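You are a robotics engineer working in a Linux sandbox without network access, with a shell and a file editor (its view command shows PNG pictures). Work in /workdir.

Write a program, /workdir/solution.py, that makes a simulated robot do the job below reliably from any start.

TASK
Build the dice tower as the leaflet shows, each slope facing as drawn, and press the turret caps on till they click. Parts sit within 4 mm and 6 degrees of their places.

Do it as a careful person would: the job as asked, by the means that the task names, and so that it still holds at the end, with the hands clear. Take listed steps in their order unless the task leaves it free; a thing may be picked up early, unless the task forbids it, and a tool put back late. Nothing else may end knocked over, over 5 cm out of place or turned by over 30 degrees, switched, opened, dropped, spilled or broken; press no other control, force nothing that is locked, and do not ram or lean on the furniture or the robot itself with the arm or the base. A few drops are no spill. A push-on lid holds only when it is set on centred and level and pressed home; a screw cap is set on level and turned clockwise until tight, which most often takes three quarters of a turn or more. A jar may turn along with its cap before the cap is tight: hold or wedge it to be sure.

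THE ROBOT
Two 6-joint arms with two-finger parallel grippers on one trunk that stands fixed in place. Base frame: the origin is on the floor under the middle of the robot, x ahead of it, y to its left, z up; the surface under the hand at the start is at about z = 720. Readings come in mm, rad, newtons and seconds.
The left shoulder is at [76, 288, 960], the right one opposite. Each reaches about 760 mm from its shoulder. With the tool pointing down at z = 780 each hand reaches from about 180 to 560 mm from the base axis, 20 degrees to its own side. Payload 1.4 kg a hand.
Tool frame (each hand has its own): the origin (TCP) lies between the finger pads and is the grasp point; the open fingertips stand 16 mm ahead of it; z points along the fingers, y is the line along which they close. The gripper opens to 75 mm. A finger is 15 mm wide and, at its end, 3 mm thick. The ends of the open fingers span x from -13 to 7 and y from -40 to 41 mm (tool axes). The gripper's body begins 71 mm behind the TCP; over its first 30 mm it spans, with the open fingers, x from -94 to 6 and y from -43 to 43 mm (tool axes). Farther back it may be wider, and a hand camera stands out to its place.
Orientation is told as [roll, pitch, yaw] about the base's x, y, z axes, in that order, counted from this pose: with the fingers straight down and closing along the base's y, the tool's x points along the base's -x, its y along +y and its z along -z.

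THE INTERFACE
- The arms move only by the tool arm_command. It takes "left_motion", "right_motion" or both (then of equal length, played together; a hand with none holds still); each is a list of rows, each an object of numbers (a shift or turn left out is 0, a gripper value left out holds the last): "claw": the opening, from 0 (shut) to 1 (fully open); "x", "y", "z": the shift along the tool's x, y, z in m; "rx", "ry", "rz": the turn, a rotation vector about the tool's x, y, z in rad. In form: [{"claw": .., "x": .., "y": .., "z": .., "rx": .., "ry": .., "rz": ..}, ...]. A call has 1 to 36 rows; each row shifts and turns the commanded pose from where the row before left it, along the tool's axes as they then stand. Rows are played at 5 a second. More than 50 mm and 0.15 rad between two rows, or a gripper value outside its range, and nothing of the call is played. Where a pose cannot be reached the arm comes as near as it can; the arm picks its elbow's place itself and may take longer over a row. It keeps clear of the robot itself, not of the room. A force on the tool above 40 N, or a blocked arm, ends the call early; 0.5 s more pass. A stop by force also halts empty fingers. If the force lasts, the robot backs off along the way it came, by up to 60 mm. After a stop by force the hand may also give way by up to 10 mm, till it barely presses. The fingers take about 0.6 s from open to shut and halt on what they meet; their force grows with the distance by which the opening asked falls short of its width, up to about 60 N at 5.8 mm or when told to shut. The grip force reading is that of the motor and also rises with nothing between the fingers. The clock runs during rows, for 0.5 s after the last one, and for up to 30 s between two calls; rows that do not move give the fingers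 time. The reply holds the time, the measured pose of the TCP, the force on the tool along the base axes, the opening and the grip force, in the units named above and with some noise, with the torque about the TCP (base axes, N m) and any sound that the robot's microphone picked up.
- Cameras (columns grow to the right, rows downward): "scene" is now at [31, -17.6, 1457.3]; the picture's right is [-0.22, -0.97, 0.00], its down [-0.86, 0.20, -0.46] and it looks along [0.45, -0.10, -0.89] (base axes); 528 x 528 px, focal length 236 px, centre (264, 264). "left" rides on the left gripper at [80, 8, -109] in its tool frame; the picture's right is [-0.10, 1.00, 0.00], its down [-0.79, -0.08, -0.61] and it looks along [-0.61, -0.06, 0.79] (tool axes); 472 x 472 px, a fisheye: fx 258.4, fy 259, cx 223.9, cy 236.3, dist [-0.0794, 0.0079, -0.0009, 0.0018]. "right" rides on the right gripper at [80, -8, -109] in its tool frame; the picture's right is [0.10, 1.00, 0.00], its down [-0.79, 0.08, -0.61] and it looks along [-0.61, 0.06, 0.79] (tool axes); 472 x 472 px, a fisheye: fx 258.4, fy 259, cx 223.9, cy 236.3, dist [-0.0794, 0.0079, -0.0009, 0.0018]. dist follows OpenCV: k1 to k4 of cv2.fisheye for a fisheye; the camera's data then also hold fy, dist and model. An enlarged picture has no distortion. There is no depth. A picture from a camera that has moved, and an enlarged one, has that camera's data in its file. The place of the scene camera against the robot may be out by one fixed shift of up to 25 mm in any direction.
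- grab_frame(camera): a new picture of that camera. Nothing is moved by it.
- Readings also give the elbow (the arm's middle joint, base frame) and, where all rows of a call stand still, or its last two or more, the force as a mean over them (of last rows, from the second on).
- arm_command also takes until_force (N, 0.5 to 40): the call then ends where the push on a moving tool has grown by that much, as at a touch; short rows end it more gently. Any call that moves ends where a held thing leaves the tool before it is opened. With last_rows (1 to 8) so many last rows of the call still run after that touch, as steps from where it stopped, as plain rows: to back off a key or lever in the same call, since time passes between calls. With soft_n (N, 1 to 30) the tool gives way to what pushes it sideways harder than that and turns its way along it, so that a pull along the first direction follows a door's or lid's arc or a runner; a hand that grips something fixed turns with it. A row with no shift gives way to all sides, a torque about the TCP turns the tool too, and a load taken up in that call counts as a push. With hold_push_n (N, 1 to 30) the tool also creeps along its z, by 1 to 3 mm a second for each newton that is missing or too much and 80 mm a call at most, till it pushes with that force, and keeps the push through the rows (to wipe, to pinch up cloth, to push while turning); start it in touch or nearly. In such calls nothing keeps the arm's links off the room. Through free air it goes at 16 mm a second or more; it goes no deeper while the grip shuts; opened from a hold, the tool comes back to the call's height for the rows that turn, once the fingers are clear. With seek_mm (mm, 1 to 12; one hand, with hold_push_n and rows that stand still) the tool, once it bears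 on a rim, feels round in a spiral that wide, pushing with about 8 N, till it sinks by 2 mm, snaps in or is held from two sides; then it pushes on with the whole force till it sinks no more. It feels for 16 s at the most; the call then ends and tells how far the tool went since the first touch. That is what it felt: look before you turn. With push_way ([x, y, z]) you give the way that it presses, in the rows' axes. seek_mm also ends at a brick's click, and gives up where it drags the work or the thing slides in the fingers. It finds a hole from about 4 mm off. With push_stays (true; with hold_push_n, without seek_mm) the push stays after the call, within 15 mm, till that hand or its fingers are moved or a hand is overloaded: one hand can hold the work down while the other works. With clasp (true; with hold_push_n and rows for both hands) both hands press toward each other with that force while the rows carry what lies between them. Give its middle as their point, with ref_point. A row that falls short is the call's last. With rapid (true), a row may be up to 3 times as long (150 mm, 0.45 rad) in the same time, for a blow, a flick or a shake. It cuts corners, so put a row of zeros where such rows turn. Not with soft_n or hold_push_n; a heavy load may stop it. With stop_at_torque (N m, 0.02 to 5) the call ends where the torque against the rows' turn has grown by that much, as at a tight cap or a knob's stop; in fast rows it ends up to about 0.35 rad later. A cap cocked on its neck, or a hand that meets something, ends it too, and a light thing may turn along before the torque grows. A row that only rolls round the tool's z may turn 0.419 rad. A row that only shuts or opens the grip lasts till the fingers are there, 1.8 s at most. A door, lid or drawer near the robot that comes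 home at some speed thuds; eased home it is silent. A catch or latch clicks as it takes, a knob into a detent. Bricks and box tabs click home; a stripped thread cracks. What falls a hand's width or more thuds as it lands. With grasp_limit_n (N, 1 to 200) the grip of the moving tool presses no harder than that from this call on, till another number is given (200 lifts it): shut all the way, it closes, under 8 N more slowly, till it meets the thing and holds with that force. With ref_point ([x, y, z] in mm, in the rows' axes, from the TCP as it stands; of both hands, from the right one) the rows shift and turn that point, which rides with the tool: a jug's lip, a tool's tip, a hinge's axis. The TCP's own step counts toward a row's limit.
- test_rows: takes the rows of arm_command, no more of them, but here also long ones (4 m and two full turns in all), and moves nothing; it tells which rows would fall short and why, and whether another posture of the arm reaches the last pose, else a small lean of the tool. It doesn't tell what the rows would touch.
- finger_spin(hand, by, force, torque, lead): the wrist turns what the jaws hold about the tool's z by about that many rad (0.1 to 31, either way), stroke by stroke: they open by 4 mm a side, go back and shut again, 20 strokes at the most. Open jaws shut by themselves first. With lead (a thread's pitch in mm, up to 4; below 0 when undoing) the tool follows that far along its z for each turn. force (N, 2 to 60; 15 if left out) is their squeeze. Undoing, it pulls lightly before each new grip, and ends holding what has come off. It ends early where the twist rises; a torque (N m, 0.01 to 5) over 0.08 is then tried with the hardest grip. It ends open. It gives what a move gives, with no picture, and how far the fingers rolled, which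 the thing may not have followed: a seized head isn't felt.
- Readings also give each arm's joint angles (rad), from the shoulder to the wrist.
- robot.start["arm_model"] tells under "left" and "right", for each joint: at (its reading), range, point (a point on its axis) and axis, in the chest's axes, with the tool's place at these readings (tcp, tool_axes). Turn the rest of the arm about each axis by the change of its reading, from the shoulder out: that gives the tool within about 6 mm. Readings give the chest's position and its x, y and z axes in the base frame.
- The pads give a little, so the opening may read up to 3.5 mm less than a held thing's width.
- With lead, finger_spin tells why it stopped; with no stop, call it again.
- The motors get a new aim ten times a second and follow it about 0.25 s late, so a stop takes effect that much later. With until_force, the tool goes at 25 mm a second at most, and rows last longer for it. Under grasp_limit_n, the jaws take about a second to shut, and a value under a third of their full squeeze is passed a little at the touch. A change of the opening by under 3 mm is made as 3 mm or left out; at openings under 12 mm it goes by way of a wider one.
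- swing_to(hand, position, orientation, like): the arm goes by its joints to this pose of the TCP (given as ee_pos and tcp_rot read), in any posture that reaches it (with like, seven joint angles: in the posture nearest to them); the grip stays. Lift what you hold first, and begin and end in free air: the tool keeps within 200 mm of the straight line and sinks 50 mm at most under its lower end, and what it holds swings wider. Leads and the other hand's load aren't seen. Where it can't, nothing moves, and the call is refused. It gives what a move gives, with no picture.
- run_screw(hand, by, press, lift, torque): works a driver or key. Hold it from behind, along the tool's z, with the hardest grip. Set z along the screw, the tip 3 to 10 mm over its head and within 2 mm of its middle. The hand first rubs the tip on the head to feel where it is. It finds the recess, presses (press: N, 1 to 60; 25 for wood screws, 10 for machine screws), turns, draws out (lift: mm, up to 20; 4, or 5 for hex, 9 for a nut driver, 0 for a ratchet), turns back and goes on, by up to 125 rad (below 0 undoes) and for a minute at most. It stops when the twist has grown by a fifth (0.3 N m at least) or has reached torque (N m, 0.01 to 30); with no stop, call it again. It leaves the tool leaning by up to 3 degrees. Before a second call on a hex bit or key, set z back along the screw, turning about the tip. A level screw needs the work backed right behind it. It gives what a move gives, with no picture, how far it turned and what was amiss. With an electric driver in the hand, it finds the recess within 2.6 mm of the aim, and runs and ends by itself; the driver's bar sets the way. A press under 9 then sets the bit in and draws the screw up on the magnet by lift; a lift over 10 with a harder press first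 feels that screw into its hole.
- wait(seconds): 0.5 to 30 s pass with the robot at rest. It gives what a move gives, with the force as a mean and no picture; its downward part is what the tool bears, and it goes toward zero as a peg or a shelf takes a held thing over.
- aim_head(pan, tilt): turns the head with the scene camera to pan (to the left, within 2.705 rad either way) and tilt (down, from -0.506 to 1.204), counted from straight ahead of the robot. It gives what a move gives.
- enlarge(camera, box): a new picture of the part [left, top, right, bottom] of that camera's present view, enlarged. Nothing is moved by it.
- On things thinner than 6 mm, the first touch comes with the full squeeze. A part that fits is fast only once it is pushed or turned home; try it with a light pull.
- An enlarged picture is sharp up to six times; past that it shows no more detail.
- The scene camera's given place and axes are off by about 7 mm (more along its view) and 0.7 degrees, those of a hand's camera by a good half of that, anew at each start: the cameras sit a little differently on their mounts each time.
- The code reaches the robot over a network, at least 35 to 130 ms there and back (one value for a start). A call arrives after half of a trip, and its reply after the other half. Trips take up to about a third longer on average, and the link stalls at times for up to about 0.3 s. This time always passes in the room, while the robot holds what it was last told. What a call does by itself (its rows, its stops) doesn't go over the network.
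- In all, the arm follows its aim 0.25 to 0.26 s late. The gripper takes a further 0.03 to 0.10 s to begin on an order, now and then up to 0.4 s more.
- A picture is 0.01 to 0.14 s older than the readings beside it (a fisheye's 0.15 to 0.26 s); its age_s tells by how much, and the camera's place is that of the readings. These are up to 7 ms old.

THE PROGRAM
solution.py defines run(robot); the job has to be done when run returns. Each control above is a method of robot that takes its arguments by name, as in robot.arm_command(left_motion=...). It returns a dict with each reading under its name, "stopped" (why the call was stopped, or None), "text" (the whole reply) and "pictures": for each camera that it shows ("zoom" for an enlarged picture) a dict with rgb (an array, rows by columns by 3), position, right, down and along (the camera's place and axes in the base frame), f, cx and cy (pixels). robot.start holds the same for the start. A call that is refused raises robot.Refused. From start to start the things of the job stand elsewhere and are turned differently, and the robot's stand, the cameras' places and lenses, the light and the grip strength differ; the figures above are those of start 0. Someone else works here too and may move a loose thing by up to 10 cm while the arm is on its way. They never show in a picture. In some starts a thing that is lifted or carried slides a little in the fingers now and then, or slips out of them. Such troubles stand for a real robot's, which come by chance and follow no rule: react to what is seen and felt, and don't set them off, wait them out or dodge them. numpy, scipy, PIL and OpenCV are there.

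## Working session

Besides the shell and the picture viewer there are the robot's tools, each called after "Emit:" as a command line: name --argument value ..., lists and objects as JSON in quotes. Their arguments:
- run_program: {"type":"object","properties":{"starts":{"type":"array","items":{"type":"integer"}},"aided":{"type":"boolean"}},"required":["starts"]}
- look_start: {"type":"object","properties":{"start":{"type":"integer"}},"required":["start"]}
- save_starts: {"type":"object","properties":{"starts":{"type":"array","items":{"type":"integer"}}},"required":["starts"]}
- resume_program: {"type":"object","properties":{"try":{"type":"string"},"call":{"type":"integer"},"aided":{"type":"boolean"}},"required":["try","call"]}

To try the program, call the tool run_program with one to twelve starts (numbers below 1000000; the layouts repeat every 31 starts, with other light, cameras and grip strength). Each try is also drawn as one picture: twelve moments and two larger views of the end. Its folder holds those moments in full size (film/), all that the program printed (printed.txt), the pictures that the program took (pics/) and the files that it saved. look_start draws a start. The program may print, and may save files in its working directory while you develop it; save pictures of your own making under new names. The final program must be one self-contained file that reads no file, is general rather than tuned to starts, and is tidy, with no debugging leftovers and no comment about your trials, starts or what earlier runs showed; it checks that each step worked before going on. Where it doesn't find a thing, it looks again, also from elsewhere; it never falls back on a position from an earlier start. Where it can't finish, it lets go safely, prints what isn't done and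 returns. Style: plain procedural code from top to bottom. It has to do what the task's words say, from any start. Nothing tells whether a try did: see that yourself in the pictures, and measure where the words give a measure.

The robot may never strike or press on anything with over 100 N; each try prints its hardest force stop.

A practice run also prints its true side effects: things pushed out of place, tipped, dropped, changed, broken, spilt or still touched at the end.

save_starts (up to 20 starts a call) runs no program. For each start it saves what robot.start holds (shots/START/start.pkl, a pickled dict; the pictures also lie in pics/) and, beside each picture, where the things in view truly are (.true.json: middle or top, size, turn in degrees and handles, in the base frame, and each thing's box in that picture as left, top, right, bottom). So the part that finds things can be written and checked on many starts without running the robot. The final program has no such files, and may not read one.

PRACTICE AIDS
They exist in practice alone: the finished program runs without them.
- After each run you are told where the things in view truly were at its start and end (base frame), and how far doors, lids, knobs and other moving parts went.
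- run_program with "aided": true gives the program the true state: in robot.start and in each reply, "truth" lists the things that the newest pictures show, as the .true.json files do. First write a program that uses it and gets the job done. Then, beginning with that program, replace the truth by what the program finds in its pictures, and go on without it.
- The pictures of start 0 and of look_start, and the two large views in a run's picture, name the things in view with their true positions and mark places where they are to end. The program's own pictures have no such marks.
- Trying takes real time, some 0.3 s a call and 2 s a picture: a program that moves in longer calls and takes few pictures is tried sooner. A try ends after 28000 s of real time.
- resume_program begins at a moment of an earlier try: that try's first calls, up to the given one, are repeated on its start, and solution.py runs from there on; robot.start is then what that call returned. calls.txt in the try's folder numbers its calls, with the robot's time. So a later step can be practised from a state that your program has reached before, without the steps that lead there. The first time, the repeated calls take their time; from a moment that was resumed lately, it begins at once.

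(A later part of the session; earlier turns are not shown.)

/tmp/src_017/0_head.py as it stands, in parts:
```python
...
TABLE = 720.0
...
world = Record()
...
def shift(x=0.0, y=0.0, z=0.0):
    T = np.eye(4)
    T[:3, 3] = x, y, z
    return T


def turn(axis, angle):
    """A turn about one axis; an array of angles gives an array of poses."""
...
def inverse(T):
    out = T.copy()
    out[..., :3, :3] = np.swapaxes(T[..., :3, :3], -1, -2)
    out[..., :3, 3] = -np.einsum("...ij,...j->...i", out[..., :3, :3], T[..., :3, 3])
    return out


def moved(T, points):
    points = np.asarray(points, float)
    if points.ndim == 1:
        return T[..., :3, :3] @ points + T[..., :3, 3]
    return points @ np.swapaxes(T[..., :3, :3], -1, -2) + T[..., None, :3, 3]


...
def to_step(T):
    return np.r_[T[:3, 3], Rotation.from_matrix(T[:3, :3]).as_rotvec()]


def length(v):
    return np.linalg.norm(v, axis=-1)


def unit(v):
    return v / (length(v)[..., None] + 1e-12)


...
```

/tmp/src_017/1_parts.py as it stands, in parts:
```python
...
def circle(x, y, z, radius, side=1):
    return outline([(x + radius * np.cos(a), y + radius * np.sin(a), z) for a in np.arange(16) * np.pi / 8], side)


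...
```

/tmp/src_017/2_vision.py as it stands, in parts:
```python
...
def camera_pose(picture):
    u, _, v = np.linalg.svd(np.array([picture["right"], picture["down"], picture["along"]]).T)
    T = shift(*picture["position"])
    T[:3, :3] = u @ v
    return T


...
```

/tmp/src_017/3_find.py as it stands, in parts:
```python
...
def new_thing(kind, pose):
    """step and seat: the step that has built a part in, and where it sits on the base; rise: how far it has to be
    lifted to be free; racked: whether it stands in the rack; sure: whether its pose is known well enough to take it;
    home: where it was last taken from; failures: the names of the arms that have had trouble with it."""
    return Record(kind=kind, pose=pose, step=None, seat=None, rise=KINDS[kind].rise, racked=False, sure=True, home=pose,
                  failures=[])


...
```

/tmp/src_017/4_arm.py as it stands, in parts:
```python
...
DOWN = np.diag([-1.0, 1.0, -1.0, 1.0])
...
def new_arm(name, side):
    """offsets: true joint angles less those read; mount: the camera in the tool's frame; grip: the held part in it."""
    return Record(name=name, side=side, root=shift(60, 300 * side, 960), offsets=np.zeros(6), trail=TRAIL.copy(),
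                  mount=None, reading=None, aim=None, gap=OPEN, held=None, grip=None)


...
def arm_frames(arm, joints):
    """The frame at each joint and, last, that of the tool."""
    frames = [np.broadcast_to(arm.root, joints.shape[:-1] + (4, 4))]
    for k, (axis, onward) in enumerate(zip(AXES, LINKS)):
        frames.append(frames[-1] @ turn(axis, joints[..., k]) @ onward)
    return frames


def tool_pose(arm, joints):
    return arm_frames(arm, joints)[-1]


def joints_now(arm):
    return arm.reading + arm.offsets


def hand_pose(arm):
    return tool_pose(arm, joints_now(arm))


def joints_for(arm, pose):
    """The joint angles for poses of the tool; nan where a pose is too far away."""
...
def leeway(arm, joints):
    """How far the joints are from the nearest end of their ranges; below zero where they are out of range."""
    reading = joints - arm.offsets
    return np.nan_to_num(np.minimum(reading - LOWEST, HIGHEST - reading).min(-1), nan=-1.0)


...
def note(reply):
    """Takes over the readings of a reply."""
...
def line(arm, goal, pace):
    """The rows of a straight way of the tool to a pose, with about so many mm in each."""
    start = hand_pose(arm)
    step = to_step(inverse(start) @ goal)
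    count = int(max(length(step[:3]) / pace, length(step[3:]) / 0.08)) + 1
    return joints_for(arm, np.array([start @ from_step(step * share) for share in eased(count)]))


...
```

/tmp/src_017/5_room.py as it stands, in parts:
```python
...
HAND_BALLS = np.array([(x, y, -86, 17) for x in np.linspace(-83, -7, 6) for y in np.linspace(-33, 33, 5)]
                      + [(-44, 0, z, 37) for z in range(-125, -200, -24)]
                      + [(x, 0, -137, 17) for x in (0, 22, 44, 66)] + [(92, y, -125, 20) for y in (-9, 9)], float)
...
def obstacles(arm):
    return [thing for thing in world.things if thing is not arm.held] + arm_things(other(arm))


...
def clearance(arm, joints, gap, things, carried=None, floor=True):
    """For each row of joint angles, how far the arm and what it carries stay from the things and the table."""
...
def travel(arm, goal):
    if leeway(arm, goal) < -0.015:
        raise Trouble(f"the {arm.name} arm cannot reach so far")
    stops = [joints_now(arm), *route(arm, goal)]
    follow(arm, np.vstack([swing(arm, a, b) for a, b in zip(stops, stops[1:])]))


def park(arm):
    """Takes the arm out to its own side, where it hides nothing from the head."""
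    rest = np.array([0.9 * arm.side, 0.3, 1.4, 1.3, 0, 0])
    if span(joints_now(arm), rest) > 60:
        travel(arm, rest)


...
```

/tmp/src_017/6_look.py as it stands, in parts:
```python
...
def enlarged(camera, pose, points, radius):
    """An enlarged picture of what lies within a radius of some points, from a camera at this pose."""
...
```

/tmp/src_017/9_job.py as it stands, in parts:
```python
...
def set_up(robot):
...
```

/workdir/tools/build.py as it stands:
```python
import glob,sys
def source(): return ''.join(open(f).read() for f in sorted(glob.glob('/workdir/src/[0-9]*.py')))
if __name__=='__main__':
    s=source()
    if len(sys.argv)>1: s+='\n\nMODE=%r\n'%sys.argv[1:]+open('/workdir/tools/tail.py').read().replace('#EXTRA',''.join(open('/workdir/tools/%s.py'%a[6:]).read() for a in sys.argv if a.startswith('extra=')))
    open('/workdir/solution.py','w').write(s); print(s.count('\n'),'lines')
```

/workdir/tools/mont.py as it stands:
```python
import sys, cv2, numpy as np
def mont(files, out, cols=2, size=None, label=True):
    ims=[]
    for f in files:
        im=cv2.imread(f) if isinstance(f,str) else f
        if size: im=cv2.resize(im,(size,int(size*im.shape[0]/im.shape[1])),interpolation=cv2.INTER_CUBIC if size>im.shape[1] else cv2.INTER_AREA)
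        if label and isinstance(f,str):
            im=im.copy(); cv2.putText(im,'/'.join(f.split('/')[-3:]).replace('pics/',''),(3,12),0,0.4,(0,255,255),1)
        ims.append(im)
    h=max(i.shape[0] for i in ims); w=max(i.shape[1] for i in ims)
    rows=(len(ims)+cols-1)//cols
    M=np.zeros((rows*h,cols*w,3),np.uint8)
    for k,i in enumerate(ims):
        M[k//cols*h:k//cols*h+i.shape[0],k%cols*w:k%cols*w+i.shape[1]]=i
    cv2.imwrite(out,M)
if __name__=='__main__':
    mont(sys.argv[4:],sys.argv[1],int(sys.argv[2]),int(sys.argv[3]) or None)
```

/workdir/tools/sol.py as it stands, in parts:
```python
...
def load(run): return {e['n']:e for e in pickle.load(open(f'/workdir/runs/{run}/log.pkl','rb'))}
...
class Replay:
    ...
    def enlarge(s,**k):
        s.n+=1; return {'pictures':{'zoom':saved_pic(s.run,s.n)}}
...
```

View /workdir/runs/017_start19/film/07_919s.png

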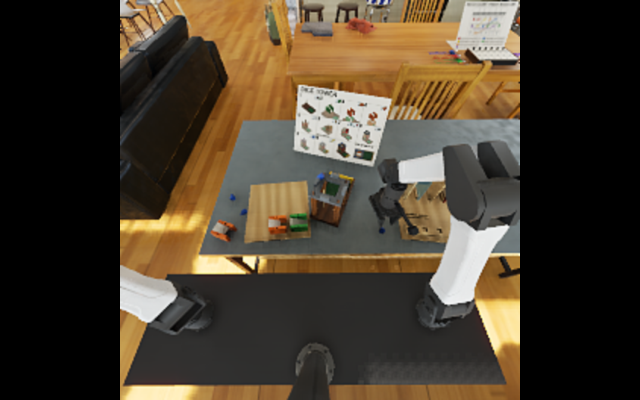

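```bash
cd /workdir/tools && cat > body.py <<'E'
def _run(robot):
    set_up(robot); out=[]
    world.robot.aim_head(pan=0.0, tilt=1.1); note(world.robot.wait(seconds=0.5))
    L,R=world.arms
    world.things=[new_thing("mast", shift(0, 0, TABLE)),new_thing("clutter", shift(0, 0, TABLE))]; world.boards=[]
    for a in world.arms: park(a)
    def shot(cam,box=None):
        p=world.robot.enlarge(camera=cam,box=box)['pictures']['zoom'] if box else world.robot.grab_frame(camera=cam)['pictures'][cam]
        out.append((cam,p,[a.reading.copy() for a in world.arms]))
    shot('scene'); world.head=camera_pose(out[-1][1])
    txt=[]
    def rows_to(arm,poses):
        pose=tool_pose(arm,arm.aim); rows=[]
        for after in poses:
            step = to_step(inverse(pose) @ after) / (1000, 1000, 1000, 1, 1, 1); pose=after
            rows.append(dict(zip(("x", "y", "z", "rx", "ry", "rz"), step.tolist())))
        return rows
    travel(R,joints_for(R,shift(380,-60,1000)@turn(Z,0.6)@DOWN))
    for yaw,y in ((0.0,-60),(0,-200),(2.2,-60),(0.9,40)):
      for z in (640,680,720,760,800,820,840,860,900):
        poses=[shift(340,y,1000)@turn(Z,yaw)@DOWN]+[shift(x,y,z)@turn(Z,yaw)@DOWN for x in np.arange(340,130,-6.0)]
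        try: r=world.robot.test_rows(right_motion=rows_to(R,poses))['text']
        except world.robot.Refused as e: r=str(e)
        txt.append((yaw,y,z,r))
    pickle.dump(txt,open('txt.pkl','wb'))
    for q in ([0.5,0.5,1.4,1.1,0,0],[0.5,0.5,1.4,0.2,0.7,-1.5],[0.9,0.7,1.6,0.0,-0.9,1.5],[0.1,0.6,1.2,1.2,0.3,0.3]):
        travel(R,np.array(q,float)); F=arm_frames(R,joints_now(R)); w=F[4][:3,3]
        out.append(('scene',enlarged('scene',world.head,w,230),[a.reading.copy() for a in world.arms]))
        for ql in ([0.1,0.1,1.2,0.3,1.2,0],[0.3,0.9,0.9,0.0,1.35,0.5]):
            q=np.array(ql,float)
            best=None
            for k in range(4000):
                c=q+world.dice.normal(size=6)*(0.2,0.2,0.2,0.5,0.3,1.0)
                if leeway(L,c)<0.05: continue
                cam=tool_pose(L,c)@L.mount; d=moved(inverse(cam),w); sc=unit(d)[2]+0.15*unit(d)[1]*-1-abs(length(d)-420)/1500
                if (best is None or sc>best[0]) and clearance(L,c[None],75,obstacles(L))[0]>25: best=(sc,c)
            travel(L,best[1])
            out.append(('left',enlarged('left',hand_pose(L)@L.mount,w,230),[a.reading.copy() for a in world.arms]))
        park(L)
    pickle.dump(out,open('out.pkl','wb'))
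E
python3 build.py extra=body
```

```text
2286 lines
```

Emit:
run_program --starts '[0]'

```text
start 0: the program ran to its end; ended at 15 s after 7 calls; force stops 0; side effects: none; picture: runs/018_start0/film.png
truly, at the start (base frame, mm): dice tower base middle [489.0, -139.0, 792.0], turned -96.0 degrees; dice ramp middle [275.0, 116.0, 750.0], turned -111.0 degrees; dice chute middle [539.0, 379.0, 742.0], turned 117.0 degrees; dice chute middle [289.0, -110.0, 742.0], turned 1.0 degrees; corner post middle [296.0, -352.0, 813.0], turned -85.0 degrees; corner post middle [300.0, -407.0, 813.0], turned -85.0 degrees; corner post middle [304.0, -462.0, 813.0], turned -85.0 degrees; corner post middle [309.0, -517.0, 813.0], turned -85.0 degrees; wall panel middle [475.0, -338.0, 794.0], turned 5.0 degrees; wall panel middle [484.0, -448.0, 794.0], turned 5.0 degrees; gate panel middle [488.0, -502.0, 794.0], turned 5.0 degrees; window panel middle [479.0, -393.0, 794.0], turned 5.0 degrees; tower crown middle [561.0, 169.0, 739.0], turned 80.0 degrees; end fence middle [364.0, -387.0, 745.0], turned -85.0 degrees; turret cap middle [375.0, -83.0, 731.0], turned 178.0 degrees; turret cap middle [426.0, 151.0, 739.0], turned 17.0 degrees
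truly, at the end (base frame, mm): dice tower base middle [489.0, -139.0, 792.0], turned -96.0 degrees; dice ramp middle [275.0, 116.0, 750.0], turned -111.0 degrees; dice chute middle [539.0, 379.0, 742.0], turned 117.0 degrees; dice chute middle [289.0, -110.0, 742.0], turned 1.0 degrees; corner post middle [296.0, -352.0, 813.0], turned -85.0 degrees; corner post middle [300.0, -407.0, 813.0], turned -85.0 degrees; corner post middle [304.0, -462.0, 813.0], turned -85.0 degrees; corner post middle [309.0, -517.0, 813.0], turned -85.0 degrees; wall panel middle [475.0, -338.0, 794.0], turned 5.0 degrees; wall panel middle [484.0, -448.0, 794.0], turned 5.0 degrees; gate panel middle [488.0, -502.0, 794.0], turned 5.0 degrees; window panel middle [479.0, -393.0, 794.0], turned 5.0 degrees; tower crown middle [561.0, 169.0, 739.0], turned 80.0 degrees; end fence middle [364.0, -387.0, 745.0], turned -85.0 degrees; turret cap middle [375.0, -83.0, 731.0], turned 178.0 degrees; turret cap middle [426.0, 151.0, 739.0], turned 17.0 degrees
Traceback (most recent call last):
  File "solution.py", line 2283, in run
    try: _run(Logged(robot))
         ~~~~^^^^^^^^^^^^^^^
  File "solution.py", line 2258, in _run
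    travel(R,joints_for(R,shift(380,-60,1000)@turn(Z,0.6)@DOWN))
    ~~~~~~^^^^^^^^^^^^^^^^^^^^^^^^^^^^^^^^^^^^^^^^^^^^^^^^^^^^^^
  File "solution.py", line 1127, in travel
    raise Trouble(f"the {arm.name} arm cannot reach so far")
<run_path>.Trouble: the right arm cannot reach so far

calls 7 sim 14.9 real 24 cpu 3
```

```bash
cd /workdir/tools && sed -i 's/travel(R,joints_for(R,shift(380,-60,1000)@turn(Z,0.6)@DOWN))/travel(R,np.array([0.6,0.4,1.6,1.1,0,0.6]))/; s/poses=\[shift(340,y,1000)@turn(Z,yaw)@DOWN\]/poses=[shift(340,y,900)@turn(Z,yaw)@DOWN]/; s/for z in (640,680,720,760,800,820,840,860,900)/for z in (600,640,680,720,750,780,800,820,840,860,900)/' body.py && python3 build.py extra=body
```

```text
2286 lines
```

Emit:
run_program --starts '[0]'

```text
start 0: the program ran to its end; ended at 155 s after 86 calls; force stops 0; side effects: none; picture: runs/019_start0/film.png
truly, at the start (base frame, mm): dice tower base middle [489.0, -139.0, 792.0], turned -96.0 degrees; dice ramp middle [275.0, 116.0, 750.0], turned -111.0 degrees; dice chute middle [539.0, 379.0, 742.0], turned 117.0 degrees; dice chute middle [289.0, -110.0, 742.0], turned 1.0 degrees; corner post middle [296.0, -352.0, 813.0], turned -85.0 degrees; corner post middle [300.0, -407.0, 813.0], turned -85.0 degrees; corner post middle [304.0, -462.0, 813.0], turned -85.0 degrees; corner post middle [309.0, -517.0, 813.0], turned -85.0 degrees; wall panel middle [475.0, -338.0, 794.0], turned 5.0 degrees; wall panel middle [484.0, -448.0, 794.0], turned 5.0 degrees; gate panel middle [488.0, -502.0, 794.0], turned 5.0 degrees; window panel middle [479.0, -393.0, 794.0], turned 5.0 degrees; tower crown middle [561.0, 169.0, 739.0], turned 80.0 degrees; end fence middle [364.0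, -387.0, 745.0], turned -85.0 degrees; turret cap middle [375.0, -83.0, 731.0], turned 178.0 degrees; turret cap middle [426.0, 151.0, 739.0], turned 17.0 degrees
truly, at the end (base frame, mm): dice tower base middle [573.0, -140.0, 792.0], turned -109.0 degrees; dice ramp middle [275.0, 116.0, 750.0], turned -111.0 degrees; dice chute middle [539.0, 379.0, 742.0], turned 117.0 degrees; dice chute middle [289.0, -110.0, 742.0], turned 1.0 degrees; corner post middle [296.0, -352.0, 813.0], turned -85.0 degrees; corner post middle [300.0, -407.0, 813.0], turned -85.0 degrees; corner post middle [304.0, -462.0, 813.0], turned -85.0 degrees; corner post middle [309.0, -517.0, 813.0], turned -85.0 degrees; wall panel middle [475.0, -338.0, 794.0], turned 5.0 degrees; wall panel middle [484.0, -448.0, 794.0], turned 5.0 degrees; gate panel middle [488.0, -502.0, 794.0], turned 5.0 degrees; window panel middle [479.0, -393.0, 794.0], turned 5.0 degrees; tower crown middle [561.0, 169.0, 739.0], turned 80.0 degrees; end fence middle [364.0, -387.0, 745.0], turned -85.0 degrees; turret cap middle [375.0, -83.0, 731.0], turned 178.0 degrees; turret cap middle [426.0, 151.0, 739.0], turned 17.0 degrees
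calls 86 sim 155.4 real 213 cpu 9
```

```bash
cd /workdir/tools && grep "!!" ../runs/019_start0/trace.txt | cut -c1-200 | head; python3 - <<'E'
import pickle,re
T=pickle.load(open('/workdir/runs/019_start0/txt.pkl','rb'))
print(T[3][3][:900])
for yaw,y,z,r in T:
    m=re.findall(r'row (\d+): ([^;]*); short by ([\d.]+)',r)
    print(yaw,y,z,[(340-6*(int(a)-2),b[-22:],c) for a,b,c in m[:2]], len(m))
E
```

```text
right hand would fall short: row 15, 16, 17, 18, 19, 20, 21, 22, 23, 24, 25, 26, 27, 28, 29, 30, 31, 32, 33, 34, 35, 36 (row 15: the arm would meet the robot's body; short by 5.0 mm and 0.0 rad; no clear posture reaches the last pose from here)
0.0 -60 600 [(166, " meet the robot's body", '3.0')] 1
0.0 -60 640 [(166, " meet the robot's body", '3.0')] 1
0.0 -60 680 [(262, " meet the robot's body", '5.0')] 1
0.0 -60 720 [(262, " meet the robot's body", '5.0')] 1
0.0 -60 750 [(250, " meet the robot's body", '4.0')] 1
0.0 -60 780 [(166, " meet the robot's body", '6.0')] 1
0.0 -60 800 [(166, " meet the robot's body", '5.0')] 1
0.0 -60 820 [(166, " meet the robot's body", '5.0')] 1
0.0 -60 840 [(166, " meet the robot's body", '5.0')] 1
0.0 -60 860 [(166, " meet the robot's body", '5.0')] 1
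0.0 -60 900 [] 0
0 -200 600 [(160, " meet the robot's body", '7.0')] 1
0 -200 640 [(154, " meet the robot's body", '6.0')] 1
0 -200 680 [(262, " meet the robot's body", '6.0')] 1
0 -200 720 [(262, " meet the robot's body", '5.0')] 1
0 -200 750 [(250, " meet the robot's body", '6.0')] 1
0 -200 780 [(166, " meet the robot's body", '9.0')] 1
0 -200 800 [(166, " meet the robot's body", '5.0')] 1
0 -200 820 [(166, " meet the robot's body", '5.0')] 1
0 -200 840 [(166, " meet the robot's body", '5.0')] 1
0 -200 860 [(166, " meet the robot's body", '6.0')] 1
0 -200 900 [] 0
2.2 -60 600 [(232, " meet the robot's body", '6.0')] 1
2.2 -60 640 [(232, " meet the robot's body", '5.0')] 1
2.2 -60 680 [(214, " meet the robot's body", '5.0')] 1
2.2 -60 720 [(244, " meet the robot's body", '7.0')] 1
2.2 -60 750 [(262, " meet the robot's body", '7.0')] 1
2.2 -60 780 [(262, " meet the robot's body", '7.0')] 1
2.2 -60 800 [(262, " meet the robot's body", '7.0')] 1
2.2 -60 820 [(238, " meet the robot's body", '5.0')] 1
2.2 -60 840 [(220, " meet the robot's body", '4.0')] 1
2.2 -60 860 [(202, " meet the robot's body", '7.0')] 1
2.2 -60 900 [] 0
0.9 40 600 [(178, " meet the robot's body", '6.0')] 1
0.9 40 640 [(178, " meet the robot's body", '4.0')] 1
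0.9 40 680 [(220, " meet the robot's body", '7.0')] 1
0.9 40 720 [(220, " meet the robot's body", '7.0')] 1
0.9 40 750 [(214, " meet the robot's body", '6.0')] 1
0.9 40 780 [(208, " meet the robot's body", '9.0')] 1
0.9 40 800 [(214, " meet the robot's body", '3.0')] 1
0.9 40 820 [(202, " meet the robot's body", '9.0')] 1
0.9 40 840 [(196, " meet the robot's body", '9.0')] 1
0.9 40 860 [(196, " meet the robot's body", '5.0')] 1
0.9 40 900 [] 0
```

```bash
cd /workdir/tools && cat > /tmp/c.py <<'E'
import sys; sys.path.insert(0,'/workdir/tools')
from sol import *
O=pickle.load(open('/workdir/runs/019_start0/out.pkl','rb'))
arm=new_arm('right',-1); ims=[]
def balls(F):
    B=[(moved(F[6],b[:3]),b[3],(0,255,0)) for b in HAND_BALLS]+[(moved(F[3],(0,0,z)),48,(0,255,255)) for z in range(-250,51,50)]
    return B
if len(sys.argv)>1: exec(open(sys.argv[1]).read())
for cam,p,qs in O[1:]:
    F=arm_frames(arm,qs[1]); im=np.ascontiguousarray(p['rgb'][:,:,::-1]); im=(255*(im/255.)**0.6).astype(np.uint8); C=inverse(camera_pose(p))
    def px(x): l=moved(C,x); return tuple(np.round(np.array([p['cx'],p['cy']])+p['f']*l[:2]/l[2]).astype(int).tolist()),l[2]
    for c,r,col in balls(F):
        u,d=px(c); cv2.circle(im,u,int(p['f']*r/d),col,1,cv2.LINE_AA)
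    for a,b,col in ((F[3][:3,3],F[4][:3,3],(255,0,255)),(F[4][:3,3],moved(F[4],(-100,0,0)),(0,0,255)),(F[4][:3,3],moved(F[4],(100,0,0)),(255,0,0)),(moved(F[3],(0,-50,0)),moved(F[3],(0,50,0)),(255,255,0))):
        cv2.line(im,px(a)[0],px(b)[0],col,1,cv2.LINE_AA)
    ims.append(cv2.resize(im,(500,500)))
cv2.imwrite('/workdir/v/a.png',np.vstack([np.hstack(ims[k:k+3]) for k in (0,3,6)]))
E
python3 /tmp/c.py
```

```text
(no output)
```

View /workdir/v/a.png

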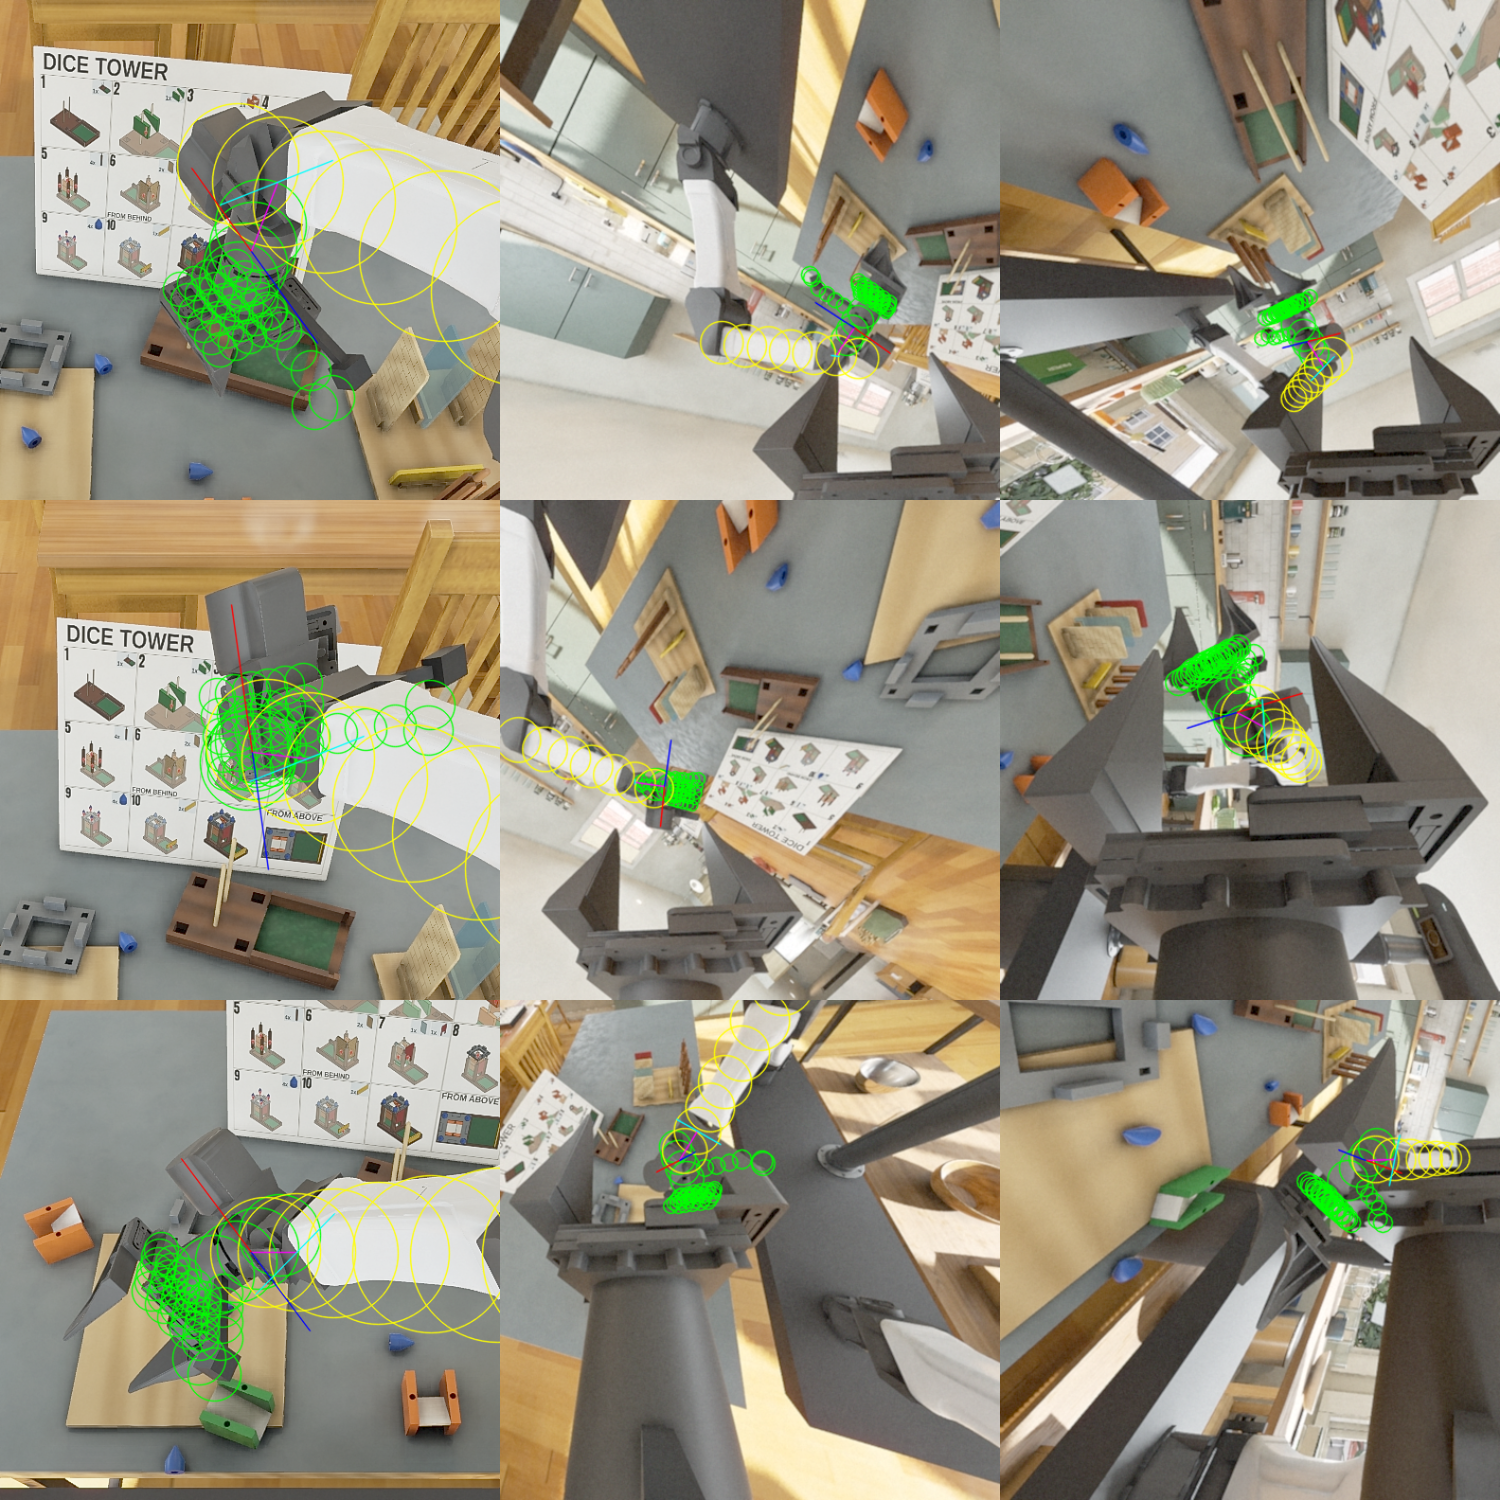

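```bash
cd /workdir/tools && cat > /tmp/d.py <<'E'
import sys; sys.path.insert(0,'/workdir/tools')
from sol import *
O=pickle.load(open('/workdir/runs/019_start0/out.pkl','rb'))
arm=new_arm('right',-1); ims=[]
W=[(-45,0,0,40),(-75,0,0,40),(-70,0,-35,40),(-35,0,-60,42)]
for k in (1,2,4,5,6,10,11,12,7):
    cam,p,qs=O[k]
    F=arm_frames(arm,qs[1]); im=np.ascontiguousarray(p['rgb'][:,:,::-1]); im=(255*(im/255.)**0.55).astype(np.uint8); C=inverse(camera_pose(p))
    def px(x): l=moved(C,x); return np.array([p['cx'],p['cy']])+p['f']*l[:2]/l[2],l[2]
    u0,d0=px(moved(F[4],(-20,0,0))); s=450/(p['f']*330/d0)
    im=cv2.warpAffine(im,np.array([[s,0,225-s*u0[0]],[0,s,225-s*u0[1]]]),(450,450),flags=cv2.INTER_CUBIC)
    def P(x): return tuple(np.round((px(x)[0]-u0)*s+225).astype(int).tolist())
    for c,r,col in [(moved(F[4],b[:3]),b[3],(0,0,255)) for b in W]+[(moved(F[3],(0,0,z)),48,(0,255,255)) for z in (-100,-50,0)]+[(moved(F[6],b[:3]),b[3],(0,255,0)) for b in HAND_BALLS[30:]]:
        cv2.circle(im,P(c),int(s*p['f']*r/px(c)[1]),col,1,cv2.LINE_AA)
    ims.append(im)
cv2.imwrite('/workdir/v/a.png',np.vstack([np.hstack(ims[k:k+3]) for k in (0,3,6)]))
E
python3 /tmp/d.py
```

```text
(no output)
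```

View /workdir/v/a.png

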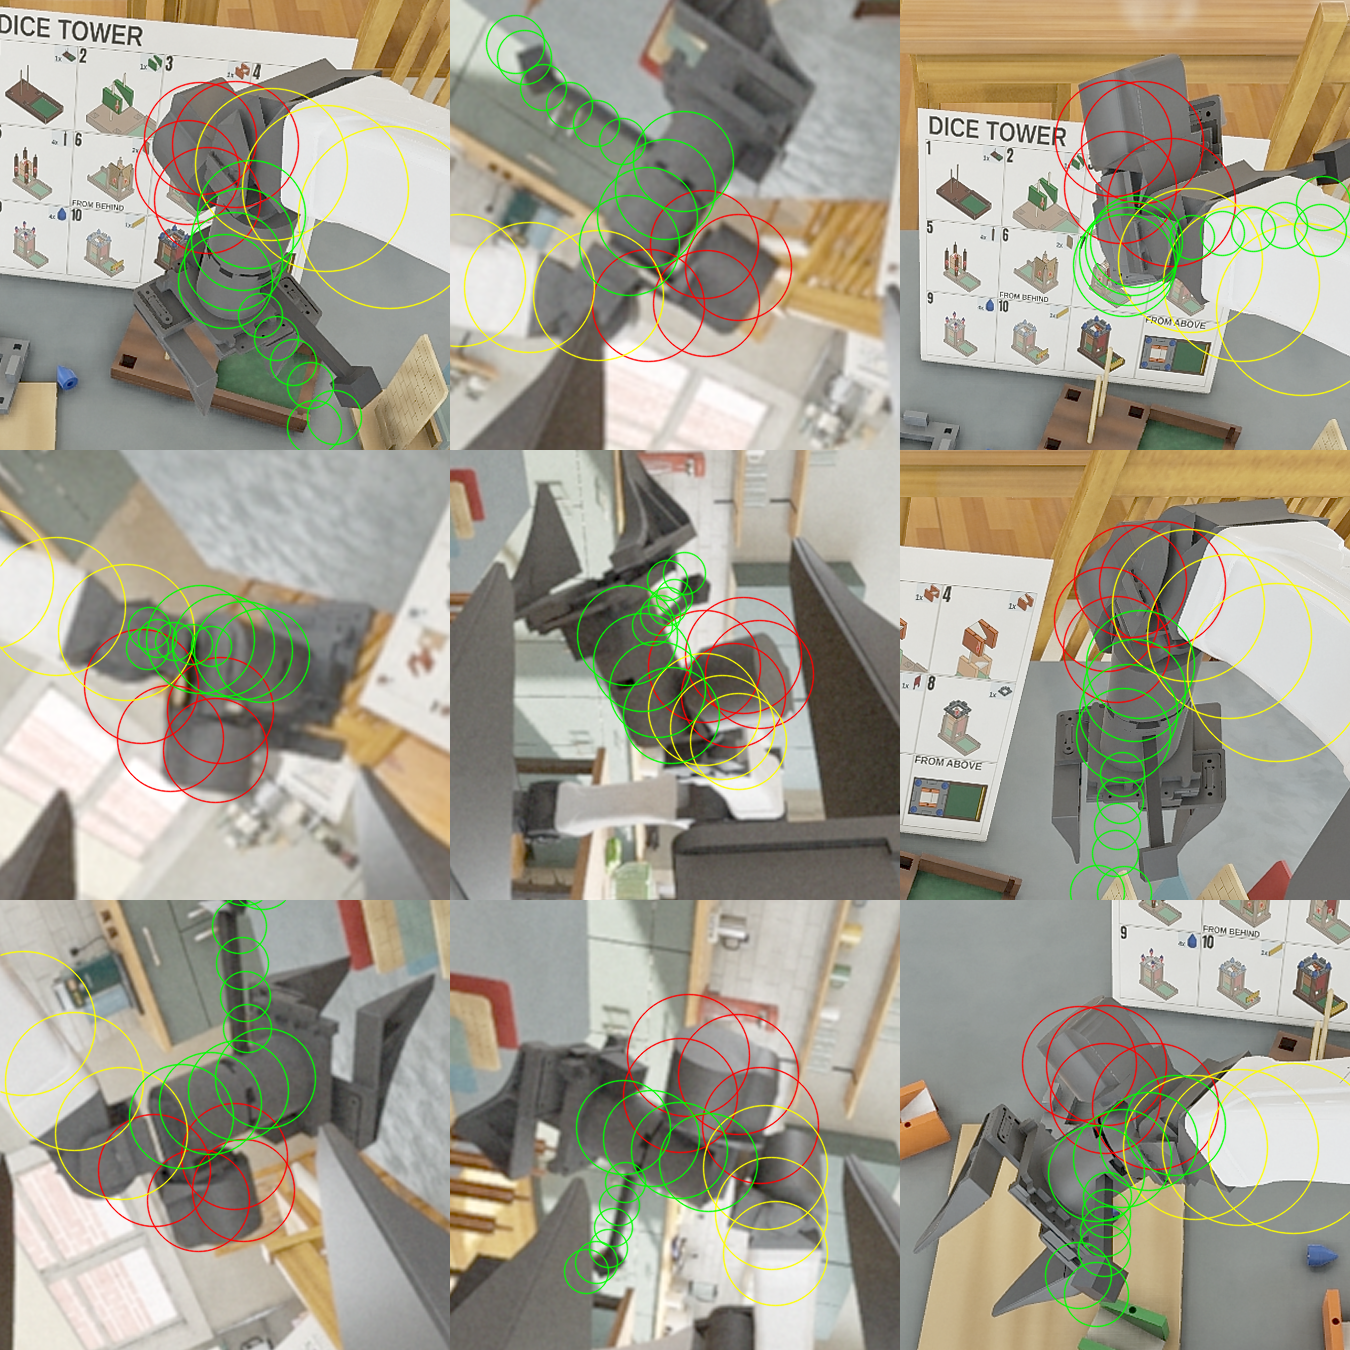

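```bash
cd /workdir && tools/show 017_start18 249 500 200 | grep -v "push_on" | head -90
```

```text
 249 479.5 = look_at_work 79/1377 89/1246 91/1689 86/766 81/1205 d [-0.9 0.1 -0.0][0.2 0.1 -0.8] in base [-45.5 -45.4 8.8 -0.1 -0.0 -0.9] vs truth [4.5 3.8 1.0]
 249 479.5 = note_if_seated True 86/1197
 249 479.5 do_step 16
 249 479.5 = plan_hop right grasp[0 0 24 6] T[389 -380 760 20] place[572 -147 728 77] T[571 -149 759 20] q[-0.19 0.55 2.05 0.52 0.35 1.52][0.26 1.21 0.80 0.97 -0.31 -1.07]
 251 490.4 take right fence@[389 -383 728 82 0] grasp[0 0 24 6] T[389 -380 760 20] 
 252 491.8 = set_fingers 26.0 -> 27.1
 254 498.0 = look_at_part True q 0.96 [-1.1 -3.0 1.1][0.9 0.4 -0.1] tilt 1.0 vs truth [4.6 0.9 1.1]
 255 499.8 = line_up 0.99 in 1
 257 502.5 = look_at_part True q 0.81 [0.4 -0.1 -2.2][0.7 -0.4 0.0] tilt 1.6 vs truth [4.8 0.7 -1.1]
 259 506.0 = line_up 0.42 in 2
 260 507.6 = set_fingers 0.0 -> 5.0
 262 510.2 = find_in_fingers True q 0.80 grip [8.1 -0.5 31.1 -177.0 -0.3 30.8] vs truth [4.9 0.7 -1.2]
 262 510.2 build_in right place[572 -147 728 77] T[571 -149 759 20] 
 265 522.5 = find_in_fingers True q 0.81 grip [8.1 -0.2 28.6 -177.4 0.1 29.7] vs truth [5.0 3.6 2.1]
 265 522.5 post_watch right step16 
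 266 530.3 hover_at right step16 21 0.50 
 269 530.3 = look_at_work 84/1190 95/725 84/505 86/588 92/377 90/467 d [0.7 2.3 -1.6][0.9 -0.5 -0.1] in base [174.4 0.9 66.4 1.8 1.3 -90.3] vs truth [4.5 6.5 0.4]
 272 537.2 = line_up 0.60 in 2
 275 537.2 = look_at_work 79/1148 95/768 82/505 87/588 91/378 84/491 d [0.4 0.3 0.5][0.3 -0.4 -0.1] in base [176.1 0.4 35.8 0.7 -0.0 -90.1] vs truth [4.3 6.8 0.9]
 276 540.3 = line_up 0.42 in 1
 277 542.3 lower_to right step16 0 
 292 568.3 = lower_to False h 20.2
 293 570.4 hover_at right step16 21 0.50 
 296 570.4 = look_at_work 76/1219 95/753 83/505 85/588 91/377 62/489 d [-1.4 -2.3 -3.3][-0.3 1.1 0.4] in base [177.2 -0.3 39.5 -0.1 0.3 -89.9] vs truth [5.8 5.9 0.6]
 301 580.2 = line_up 0.46 in 5
 304 580.2 = look_at_work 78/1139 95/781 85/505 86/588 91/377 90/492 d [0.8 1.9 2.5][0.3 -0.7 -0.1] in base [174.5 2.3 34.3 -0.1 -0.2 -89.9] vs truth [3.8 6.9 0.4]
 305 583.2 = line_up 0.44 in 1
 306 585.2 lower_to right step16 0 
 321 611.1 = lower_to False h 19.6
 322 613.1 hover_at right step16 21 0.50 
 325 613.1 = look_at_work 81/1214 95/769 84/505 85/588 91/377 88/491 d [0.1 -0.0 0.2][-0.3 0.0 -0.1] in base [177.1 1.5 39.2 0.8 -0.6 -90.2] vs truth [4.9 6.9 0.7]
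 337 634.1 = line_up 1.06 in 12
 340 634.1 = look_at_work 82/1146 95/763 84/505 84/588 90/377 91/491 d [-0.1 -0.1 0.1][0.2 -0.0 0.0] in base [176.4 1.1 33.4 0.7 -0.3 -89.9] vs truth [4.0 6.4 0.3]
 342 638.7 = line_up 0.45 in 2
 343 640.7 lower_to right step16 0 
 358 666.8 = lower_to False h 19.7
 359 668.8 RAISE build_in Trouble('the fence does not go into its place') 
 359 668.8 back_off left 
 359 668.8 back_off right 
 360 668.8 = find_in_fingers True q 0.79 grip [8.0 -0.2 28.6 -177.4 0.1 29.6] vs truth [3.6 4.1 2.3]
 361 670.8 survey 
 369 685.4 = search_table wall@[508 -359 728 -8 0] window@[500 -414 728 -8 0] wall@[493 -468 728 -8 0] gate@[485 -523 728 -8 0] crown@[539 118 728 -5 0] chute@[356 197 728 116 0] chute@[323 52 724 -43
 369 685.4 do_step 16
 369 685.4 = plan_hop right grasp[-1 -0 22 5] T[270 -565 997 8] place[573 -147 728 77] T[572 -149 758 19] q[-0.90 0.30 1.40 1.31 0.00 -0.00][0.27 1.24 0.75 1.00 -0.29 -1.06]
 369 685.4 build_in right place[573 -147 728 77] T[572 -149 758 19] 
 372 699.5 = find_in_fingers True q 0.89 grip [9.5 -0.2 32.4 -177.6 0.1 29.0] vs truth [3.9 4.6 2.1]
 372 699.5 post_watch right step16 
 373 707.8 hover_at right step16 21 0.50 
 376 707.8 = look_at_work 80/1235 94/654 84/505 84/588 90/377 93/490 d [0.7 2.2 -1.8][1.1 -0.8 -0.0] in base [176.8 1.7 55.9 1.7 1.1 -90.0] vs truth [5.0 6.2 0.3]
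 379 714.3 = line_up 0.66 in 2
 382 714.3 = look_at_work 80/1180 93/674 85/505 83/588 89/377 92/490 d [0.1 0.1 0.0][0.2 -0.1 -0.0] in base [176.1 0.7 33.9 0.3 0.0 -90.1] vs truth [4.1 6.6 0.9]
 382 714.3 = line_up 0.44 in 0
 383 717.6 lower_to right step16 0 
 398 743.6 = lower_to False h 19.7
 399 745.6 hover_at right step16 21 0.50 
 402 745.6 = look_at_work 78/1193 93/658 83/505 83/588 89/377 91/492 d [-0.4 -0.5 -0.5][-0.1 0.2 0.2] in base [174.7 -0.3 39.9 0.3 -0.2 -90.0] vs truth [5.0 5.4 1.2]
 411 761.6 = line_up 0.82 in 9
 414 761.6 = look_at_work 81/1177 94/680 86/505 85/588 90/378 91/489 d [0.1 0.0 0.6][-0.1 0.1 -0.1] in base [175.4 1.3 34.5 1.1 -0.0 -89.8] vs truth [4.9 5.8 0.7]
 417 767.9 = line_up 0.52 in 3
 418 769.9 lower_to right step16 0 
 433 795.7 = lower_to False h 18.5
 434 798.0 hover_at right step16 21 0.50 
 437 798.0 = look_at_work 81/1280 95/708 87/505 87/588 91/378 92/489 d [0.1 0.3 0.5][0.6 -0.2 0.0] in base [182.0 5.5 43.8 3.0 0.4 -89.8] vs truth [4.2 6.2 1.8]
 443 809.0 = line_up 1.04 in 5
 446 809.0 = look_at_work 80/1173 95/676 86/505 88/588 91/377 93/490 d [-0.1 0.1 -0.5][0.2 0.1 -0.0] in base [174.7 1.7 35.1 1.1 -0.1 -89.8] vs truth [4.8 5.5 0.4]
 451 818.6 = line_up 0.70 in 5
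 452 820.7 lower_to right step16 0 
 467 846.5 = lower_to False h 14.2
 468 848.7 RAISE build_in Trouble('the fence does not go into its place') 
 468 848.7 back_off left 
 468 848.7 back_off right 
 469 848.7 = find_in_fingers True q 0.89 grip [6.4 -0.1 33.4 -178.9 0.1 20.3] vs truth [4.2 4.5 2.2]
 470 850.8 survey 
 479 868.0 = search_table wall@[508 -359 728 -8 0] window@[500 -414 728 -8 0] wall@[493 -468 728 -8 0] gate@[485 -523 728 -8 0] crown@[539 118 728 -5 0] chute@[356 197 728 116 0] chute@[321 51 728 137
 479 868.0 do_step 16
 479 868.0 = plan_hop None fence@[274 -570 968 128 3]
 479 868.0 put_back right 
 493 898.0 = line_up 2.52 in 12
 494 900.4 let_go right 55 
 496 903.6 = set_fingers 14.5 -> 14.9
 497 905.9 RAISE do_step Replan() 
 497 905.9 do_step 16
 497 905.9 look_closely fence@[392 -387 738 82 2] 
 499 913.4 RAISE do_step Replan() 
 499 913.4 do_step 16
 499 913.4 = plan_hop right grasp[0 0 24 6] T[393 -388 770 18] place[573 -147 728 77] T[572 -150 760 20] q[-0.23 0.53 2.04 0.52 0.32 1.45][0.26 1.21 0.79 0.97 -0.31 -1.07]
 499 913.4 take right fence@[394 -390 738 83 2] grasp[0 0 24 6] T[393 -388 770 18] 
 500 915.9 = set_fingers 26.0 -> 25.9
```

```bash
cd /workdir && cat tools/rp.py; for s in 10 11 12 13 14 16 17 18 19; do echo == $s; awk '/do_step/{on=($NF==16)} on' runs/017_start$s/trace.txt | grep -E "look_at_work|= lower_to|= line_up|plan_hop" | sed 's/  */ /g' | awk '/look_at_work/{l=$0; sub(/.*in base/,"",l); sub(/cpu.*/,"",l); n=$1} /line_up/{e=$5} /plan_hop/{q=$0; sub(/.* q/,"",q); print "  ",$5,q} /lower_to/{print n,l,e,$5,$7}'; done
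```

```text
"""rp.py run:n ... : replays the look whose result line in trace.txt has call number n"""
from sol import *
ims=[]
for item in sys.argv[1:]:
    run,n=item.split(':'); s=[s for s in states(run) if s[0]<int(n) and s[2].startswith('look')][-1]; args=restore(run,s); LAST.all=[]
    try: r=globals()[s[2]](*args)
    except Trouble as e: r=e
    print(item,s[2],r,[[(round(b.agree,2),int(b.count)) for b in f[1]] for f in LAST.all]); ims+=overlays(max(LAST.all,key=lambda f:f[1][-1].agree))
mont(ims,'/workdir/v/a.png',3 if len(ims)!=4 else 2,640)
== 10
== 11
   right [-0.17 0.60 2.05 0.49 -0.17 1.60][0.17 1.03 1.21 0.84 -0.16 1.97] cpu 0.8
   right [0.17 0.94 1.15 0.99 -0.16 1.96][0.20 1.13 1.00 1.04 -0.06 2.00] cpu 0.0
287  [178.4 0.7 33.6 -0.7 0.9 90.0]  0.78 True -0.8
== 12
== 13
   right [-0.29 0.47 2.24 0.53 -0.52 -1.75][0.35 1.22 0.81 0.81 -0.44 -0.93] cpu 0.0
267  [176.3 1.6 35.8 -0.3 -0.8 90.6]  0.54 False 15.4
298  [176.4 2.1 36.2 0.6 -0.8 90.0]  0.83 False 16.6
357  [174.3 -2.0 33.7 1.7 0.4 89.5]  0.55 False 16.8
   right [-0.90 0.29 1.40 1.30 -0.00 -0.00][0.35 1.23 0.78 0.83 -0.43 -0.92] cpu 0.0
401  [176.9 0.9 36.4 -0.1 -0.6 89.9]  0.60 False 10.6
450  [174.7 0.9 33.8 -0.3 -1.4 89.8]  0.90 False 15.5
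509  [176.1 1.3 34.0 -0.6 -2.0 89.9]  0.87 True -0.2
== 14
   right [-0.14 0.61 1.95 0.55 -0.35 -1.48][0.31 1.13 0.96 0.88 -0.31 -1.02] cpu 0.0
361  [175.4 2.2 34.7 0.0 -0.5 90.1]  0.48 False 15.7
381  [176.9 3.9 35.5 2.8 -1.6 89.8]  0.43 False 14.5
408  [175.9 2.0 34.9 -0.1 -0.2 89.9]  0.45 False 17.5
   right [-0.90 0.30 1.41 1.30 0.00 0.00][0.31 1.14 0.94 0.88 -0.30 -1.01] cpu 0.0
454  [176.1 2.1 33.2 0.1 -0.8 90.2]  0.52 False 18.9
500  [178.0 0.9 33.6 -0.6 -0.6 90.0]  0.54 False 18.4
535  [174.4 1.1 32.6 0.8 0.4 90.1]  0.53 True -1.2
== 16
   right [-0.09 0.51 2.16 0.41 0.52 1.45][0.16 1.21 0.82 0.90 -0.49 -1.14] cpu 0.0
   right [-0.10 0.36 2.10 0.64 0.49 1.44][0.16 1.22 0.77 0.97 -0.46 -1.15] cpu 0.0
369  [174.2 -2.7 34.8 0.5 0.4 -89.8]  0.84 False 19.5
408  [175.4 0.9 34.0 0.2 0.1 -90.4]  0.27 True -1.1
== 17
   right [-0.01 0.76 1.76 0.59 0.70 1.52][0.25 1.22 0.86 0.70 -0.61 -0.98] cpu 0.0
283  [175.5 0.4 33.4 0.4 0.7 -90.0]  0.42 True -0.7
== 18
   right [-0.19 0.55 2.05 0.52 0.35 1.52][0.26 1.21 0.80 0.97 -0.31 -1.07] cpu 0.0
275  [176.1 0.4 35.8 0.7 -0.0 -90.1]  0.42 False 20.2
304  [174.5 2.3 34.3 -0.1 -0.2 -89.9]  0.44 False 19.6
340  [176.4 1.1 33.4 0.7 -0.3 -89.9]  0.45 False 19.7
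   right [-0.90 0.30 1.40 1.31 0.00 -0.00][0.27 1.24 0.75 1.00 -0.29 -1.06] cpu 0.0
382  [176.1 0.7 33.9 0.3 0.0 -90.1]  0.44 False 19.7
414  [175.4 1.3 34.5 1.1 -0.0 -89.8]  0.52 False 18.5
446  [174.7 1.7 35.1 1.1 -0.1 -89.8]  0.70 False 14.2
   None  479 868.0 = plan_hop None fence@[274 -570 968 128 3]
   right [-0.23 0.53 2.04 0.52 0.32 1.45][0.26 1.21 0.79 0.97 -0.31 -1.07] cpu 0.0
541  [176.7 0.9 31.3 1.7 -1.1 -89.6]  0.78 False 12.1
591  [177.1 1.2 34.8 1.9 -1.1 -90.4]  0.45 False 20.0
631  [175.9 0.9 31.5 1.1 -0.3 -89.8]  0.73 True 1.2
   right [0.27 1.21 0.78 1.00 -0.29 -1.07][0.26 1.21 0.79 0.97 -0.31 -1.06] cpu 0.0
679  [173.3 2.8 32.4 0.1 0.0 -89.2]  0.81 False 7.5
   None  720 1278.1 = plan_hop None fence@[274 -571 961 129 2]
   None  727 1278.1 = plan_hop None fence@[274 -572 961 129 1]
   None  734 1278.1 = plan_hop None fence@[274 -572 961 129 1]
   None  741 1278.1 = plan_hop None fence@[274 -572 961 129 1]
   None  748 1278.1 = plan_hop None fence@[274 -572 961 129 1]
== 19
   right [-0.28 0.62 1.93 0.53 0.34 1.39][0.30 1.13 0.96 0.87 -0.30 -1.02] cpu 0.0
301  [176.1 0.3 33.1 0.5 0.6 -90.2]  0.50 False 13.2
340  [173.1 1.4 30.5 0.4 0.3 -89.6]  0.69 True 0.6
```

```bash
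cd /workdir && for s in 11 13 14 16 17 18 19; do grep -A2 "check_seat.*fence" runs/017_start$s/trace.txt | grep look_at_work | sed 's/  */ /g' | cut -c1-200; done; cd tools; python3 rp.py 017_start18:275 017_start18:382
```

```text
 311 594.7 = look_at_work 76/989 95/627 89/219 92/581 86/148 92/397 d [1.6 -0.1 2.8][-0.5 -1.3 -0.2] in base [173.4 -0.5 8.6 -0.5 -0.5 90.0] cpu 1.0 vs truth [-9.2 -9.9 -0.4]
 529 934.4 = look_at_work 88/1195 97/766 95/356 97/452 88/184 90/404 d [2.1 0.3 0.1][-0.1 -1.2 -0.1] in base [175.3 -0.5 6.5 -0.5 -0.9 90.1] cpu 0.8 vs truth [-7.7 -5.5 -0.4]
 545 992.4 = look_at_work 84/1074 87/769 82/377 87/602 87/242 83/410 d [3.4 -2.0 1.8][-0.1 -1.5 0.2] in base [175.1 -3.4 7.3 -0.6 -0.7 90.2] cpu 1.0 vs truth [-5.8 -6.8 0.8]
 418 814.3 = look_at_work 86/1100 94/778 94/348 93/556 94/319 93/422 d [-2.1 -0.5 2.6][0.2 -0.7 0.0] in base [174.6 0.1 7.9 0.1 0.1 -89.9] cpu 1.0 vs truth [10.9 -3.9 1.9]
 292 552.0 = look_at_work 88/1042 92/919 97/465 95/439 85/269 91/422 d [0.7 1.2 2.3][0.4 -0.8 0.4] in base [173.7 -0.4 8.2 0.4 0.0 -89.8] cpu 1.0 vs truth [-2.8 -4.1 1.4]
 358 655.0 = look_at_work 87/1051 90/696 89/275 85/588 89/158 83/414 d [2.0 0.5 -0.1][0.1 -0.6 0.1] in base [175.0 -0.2 7.0 0.5 -0.1 -89.8] cpu 1.0 vs truth [-3.3 -2.9 0.0]
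017_start18:275 look_at_work ([<sol.Record object at 0x7fd8618794f0>, <sol.Record object at 0x7fd861879700>, <sol.Record object at 0x7fd861879910>], np.float64(0.835030549898167)) [[(np.float64(0.79), 1148), (np.float64(0.95), 768), (np.float64(0.82), 505), (np.float64(0.87), 588), (np.float64(0.91), 378), (np.float64(0.84), 491)]]
017_start18:382 look_at_work ([<sol.Record object at 0x7fd861a6e4c0>, <sol.Record object at 0x7fd861a6eba0>, <sol.Record object at 0x7fd861a6f540>], np.float64(0.9163265306122449)) [[(np.float64(0.8), 1180), (np.float64(0.93), 674), (np.float64(0.85), 505), (np.float64(0.83), 588), (np.float64(0.89), 377), (np.float64(0.92), 490)]]
```

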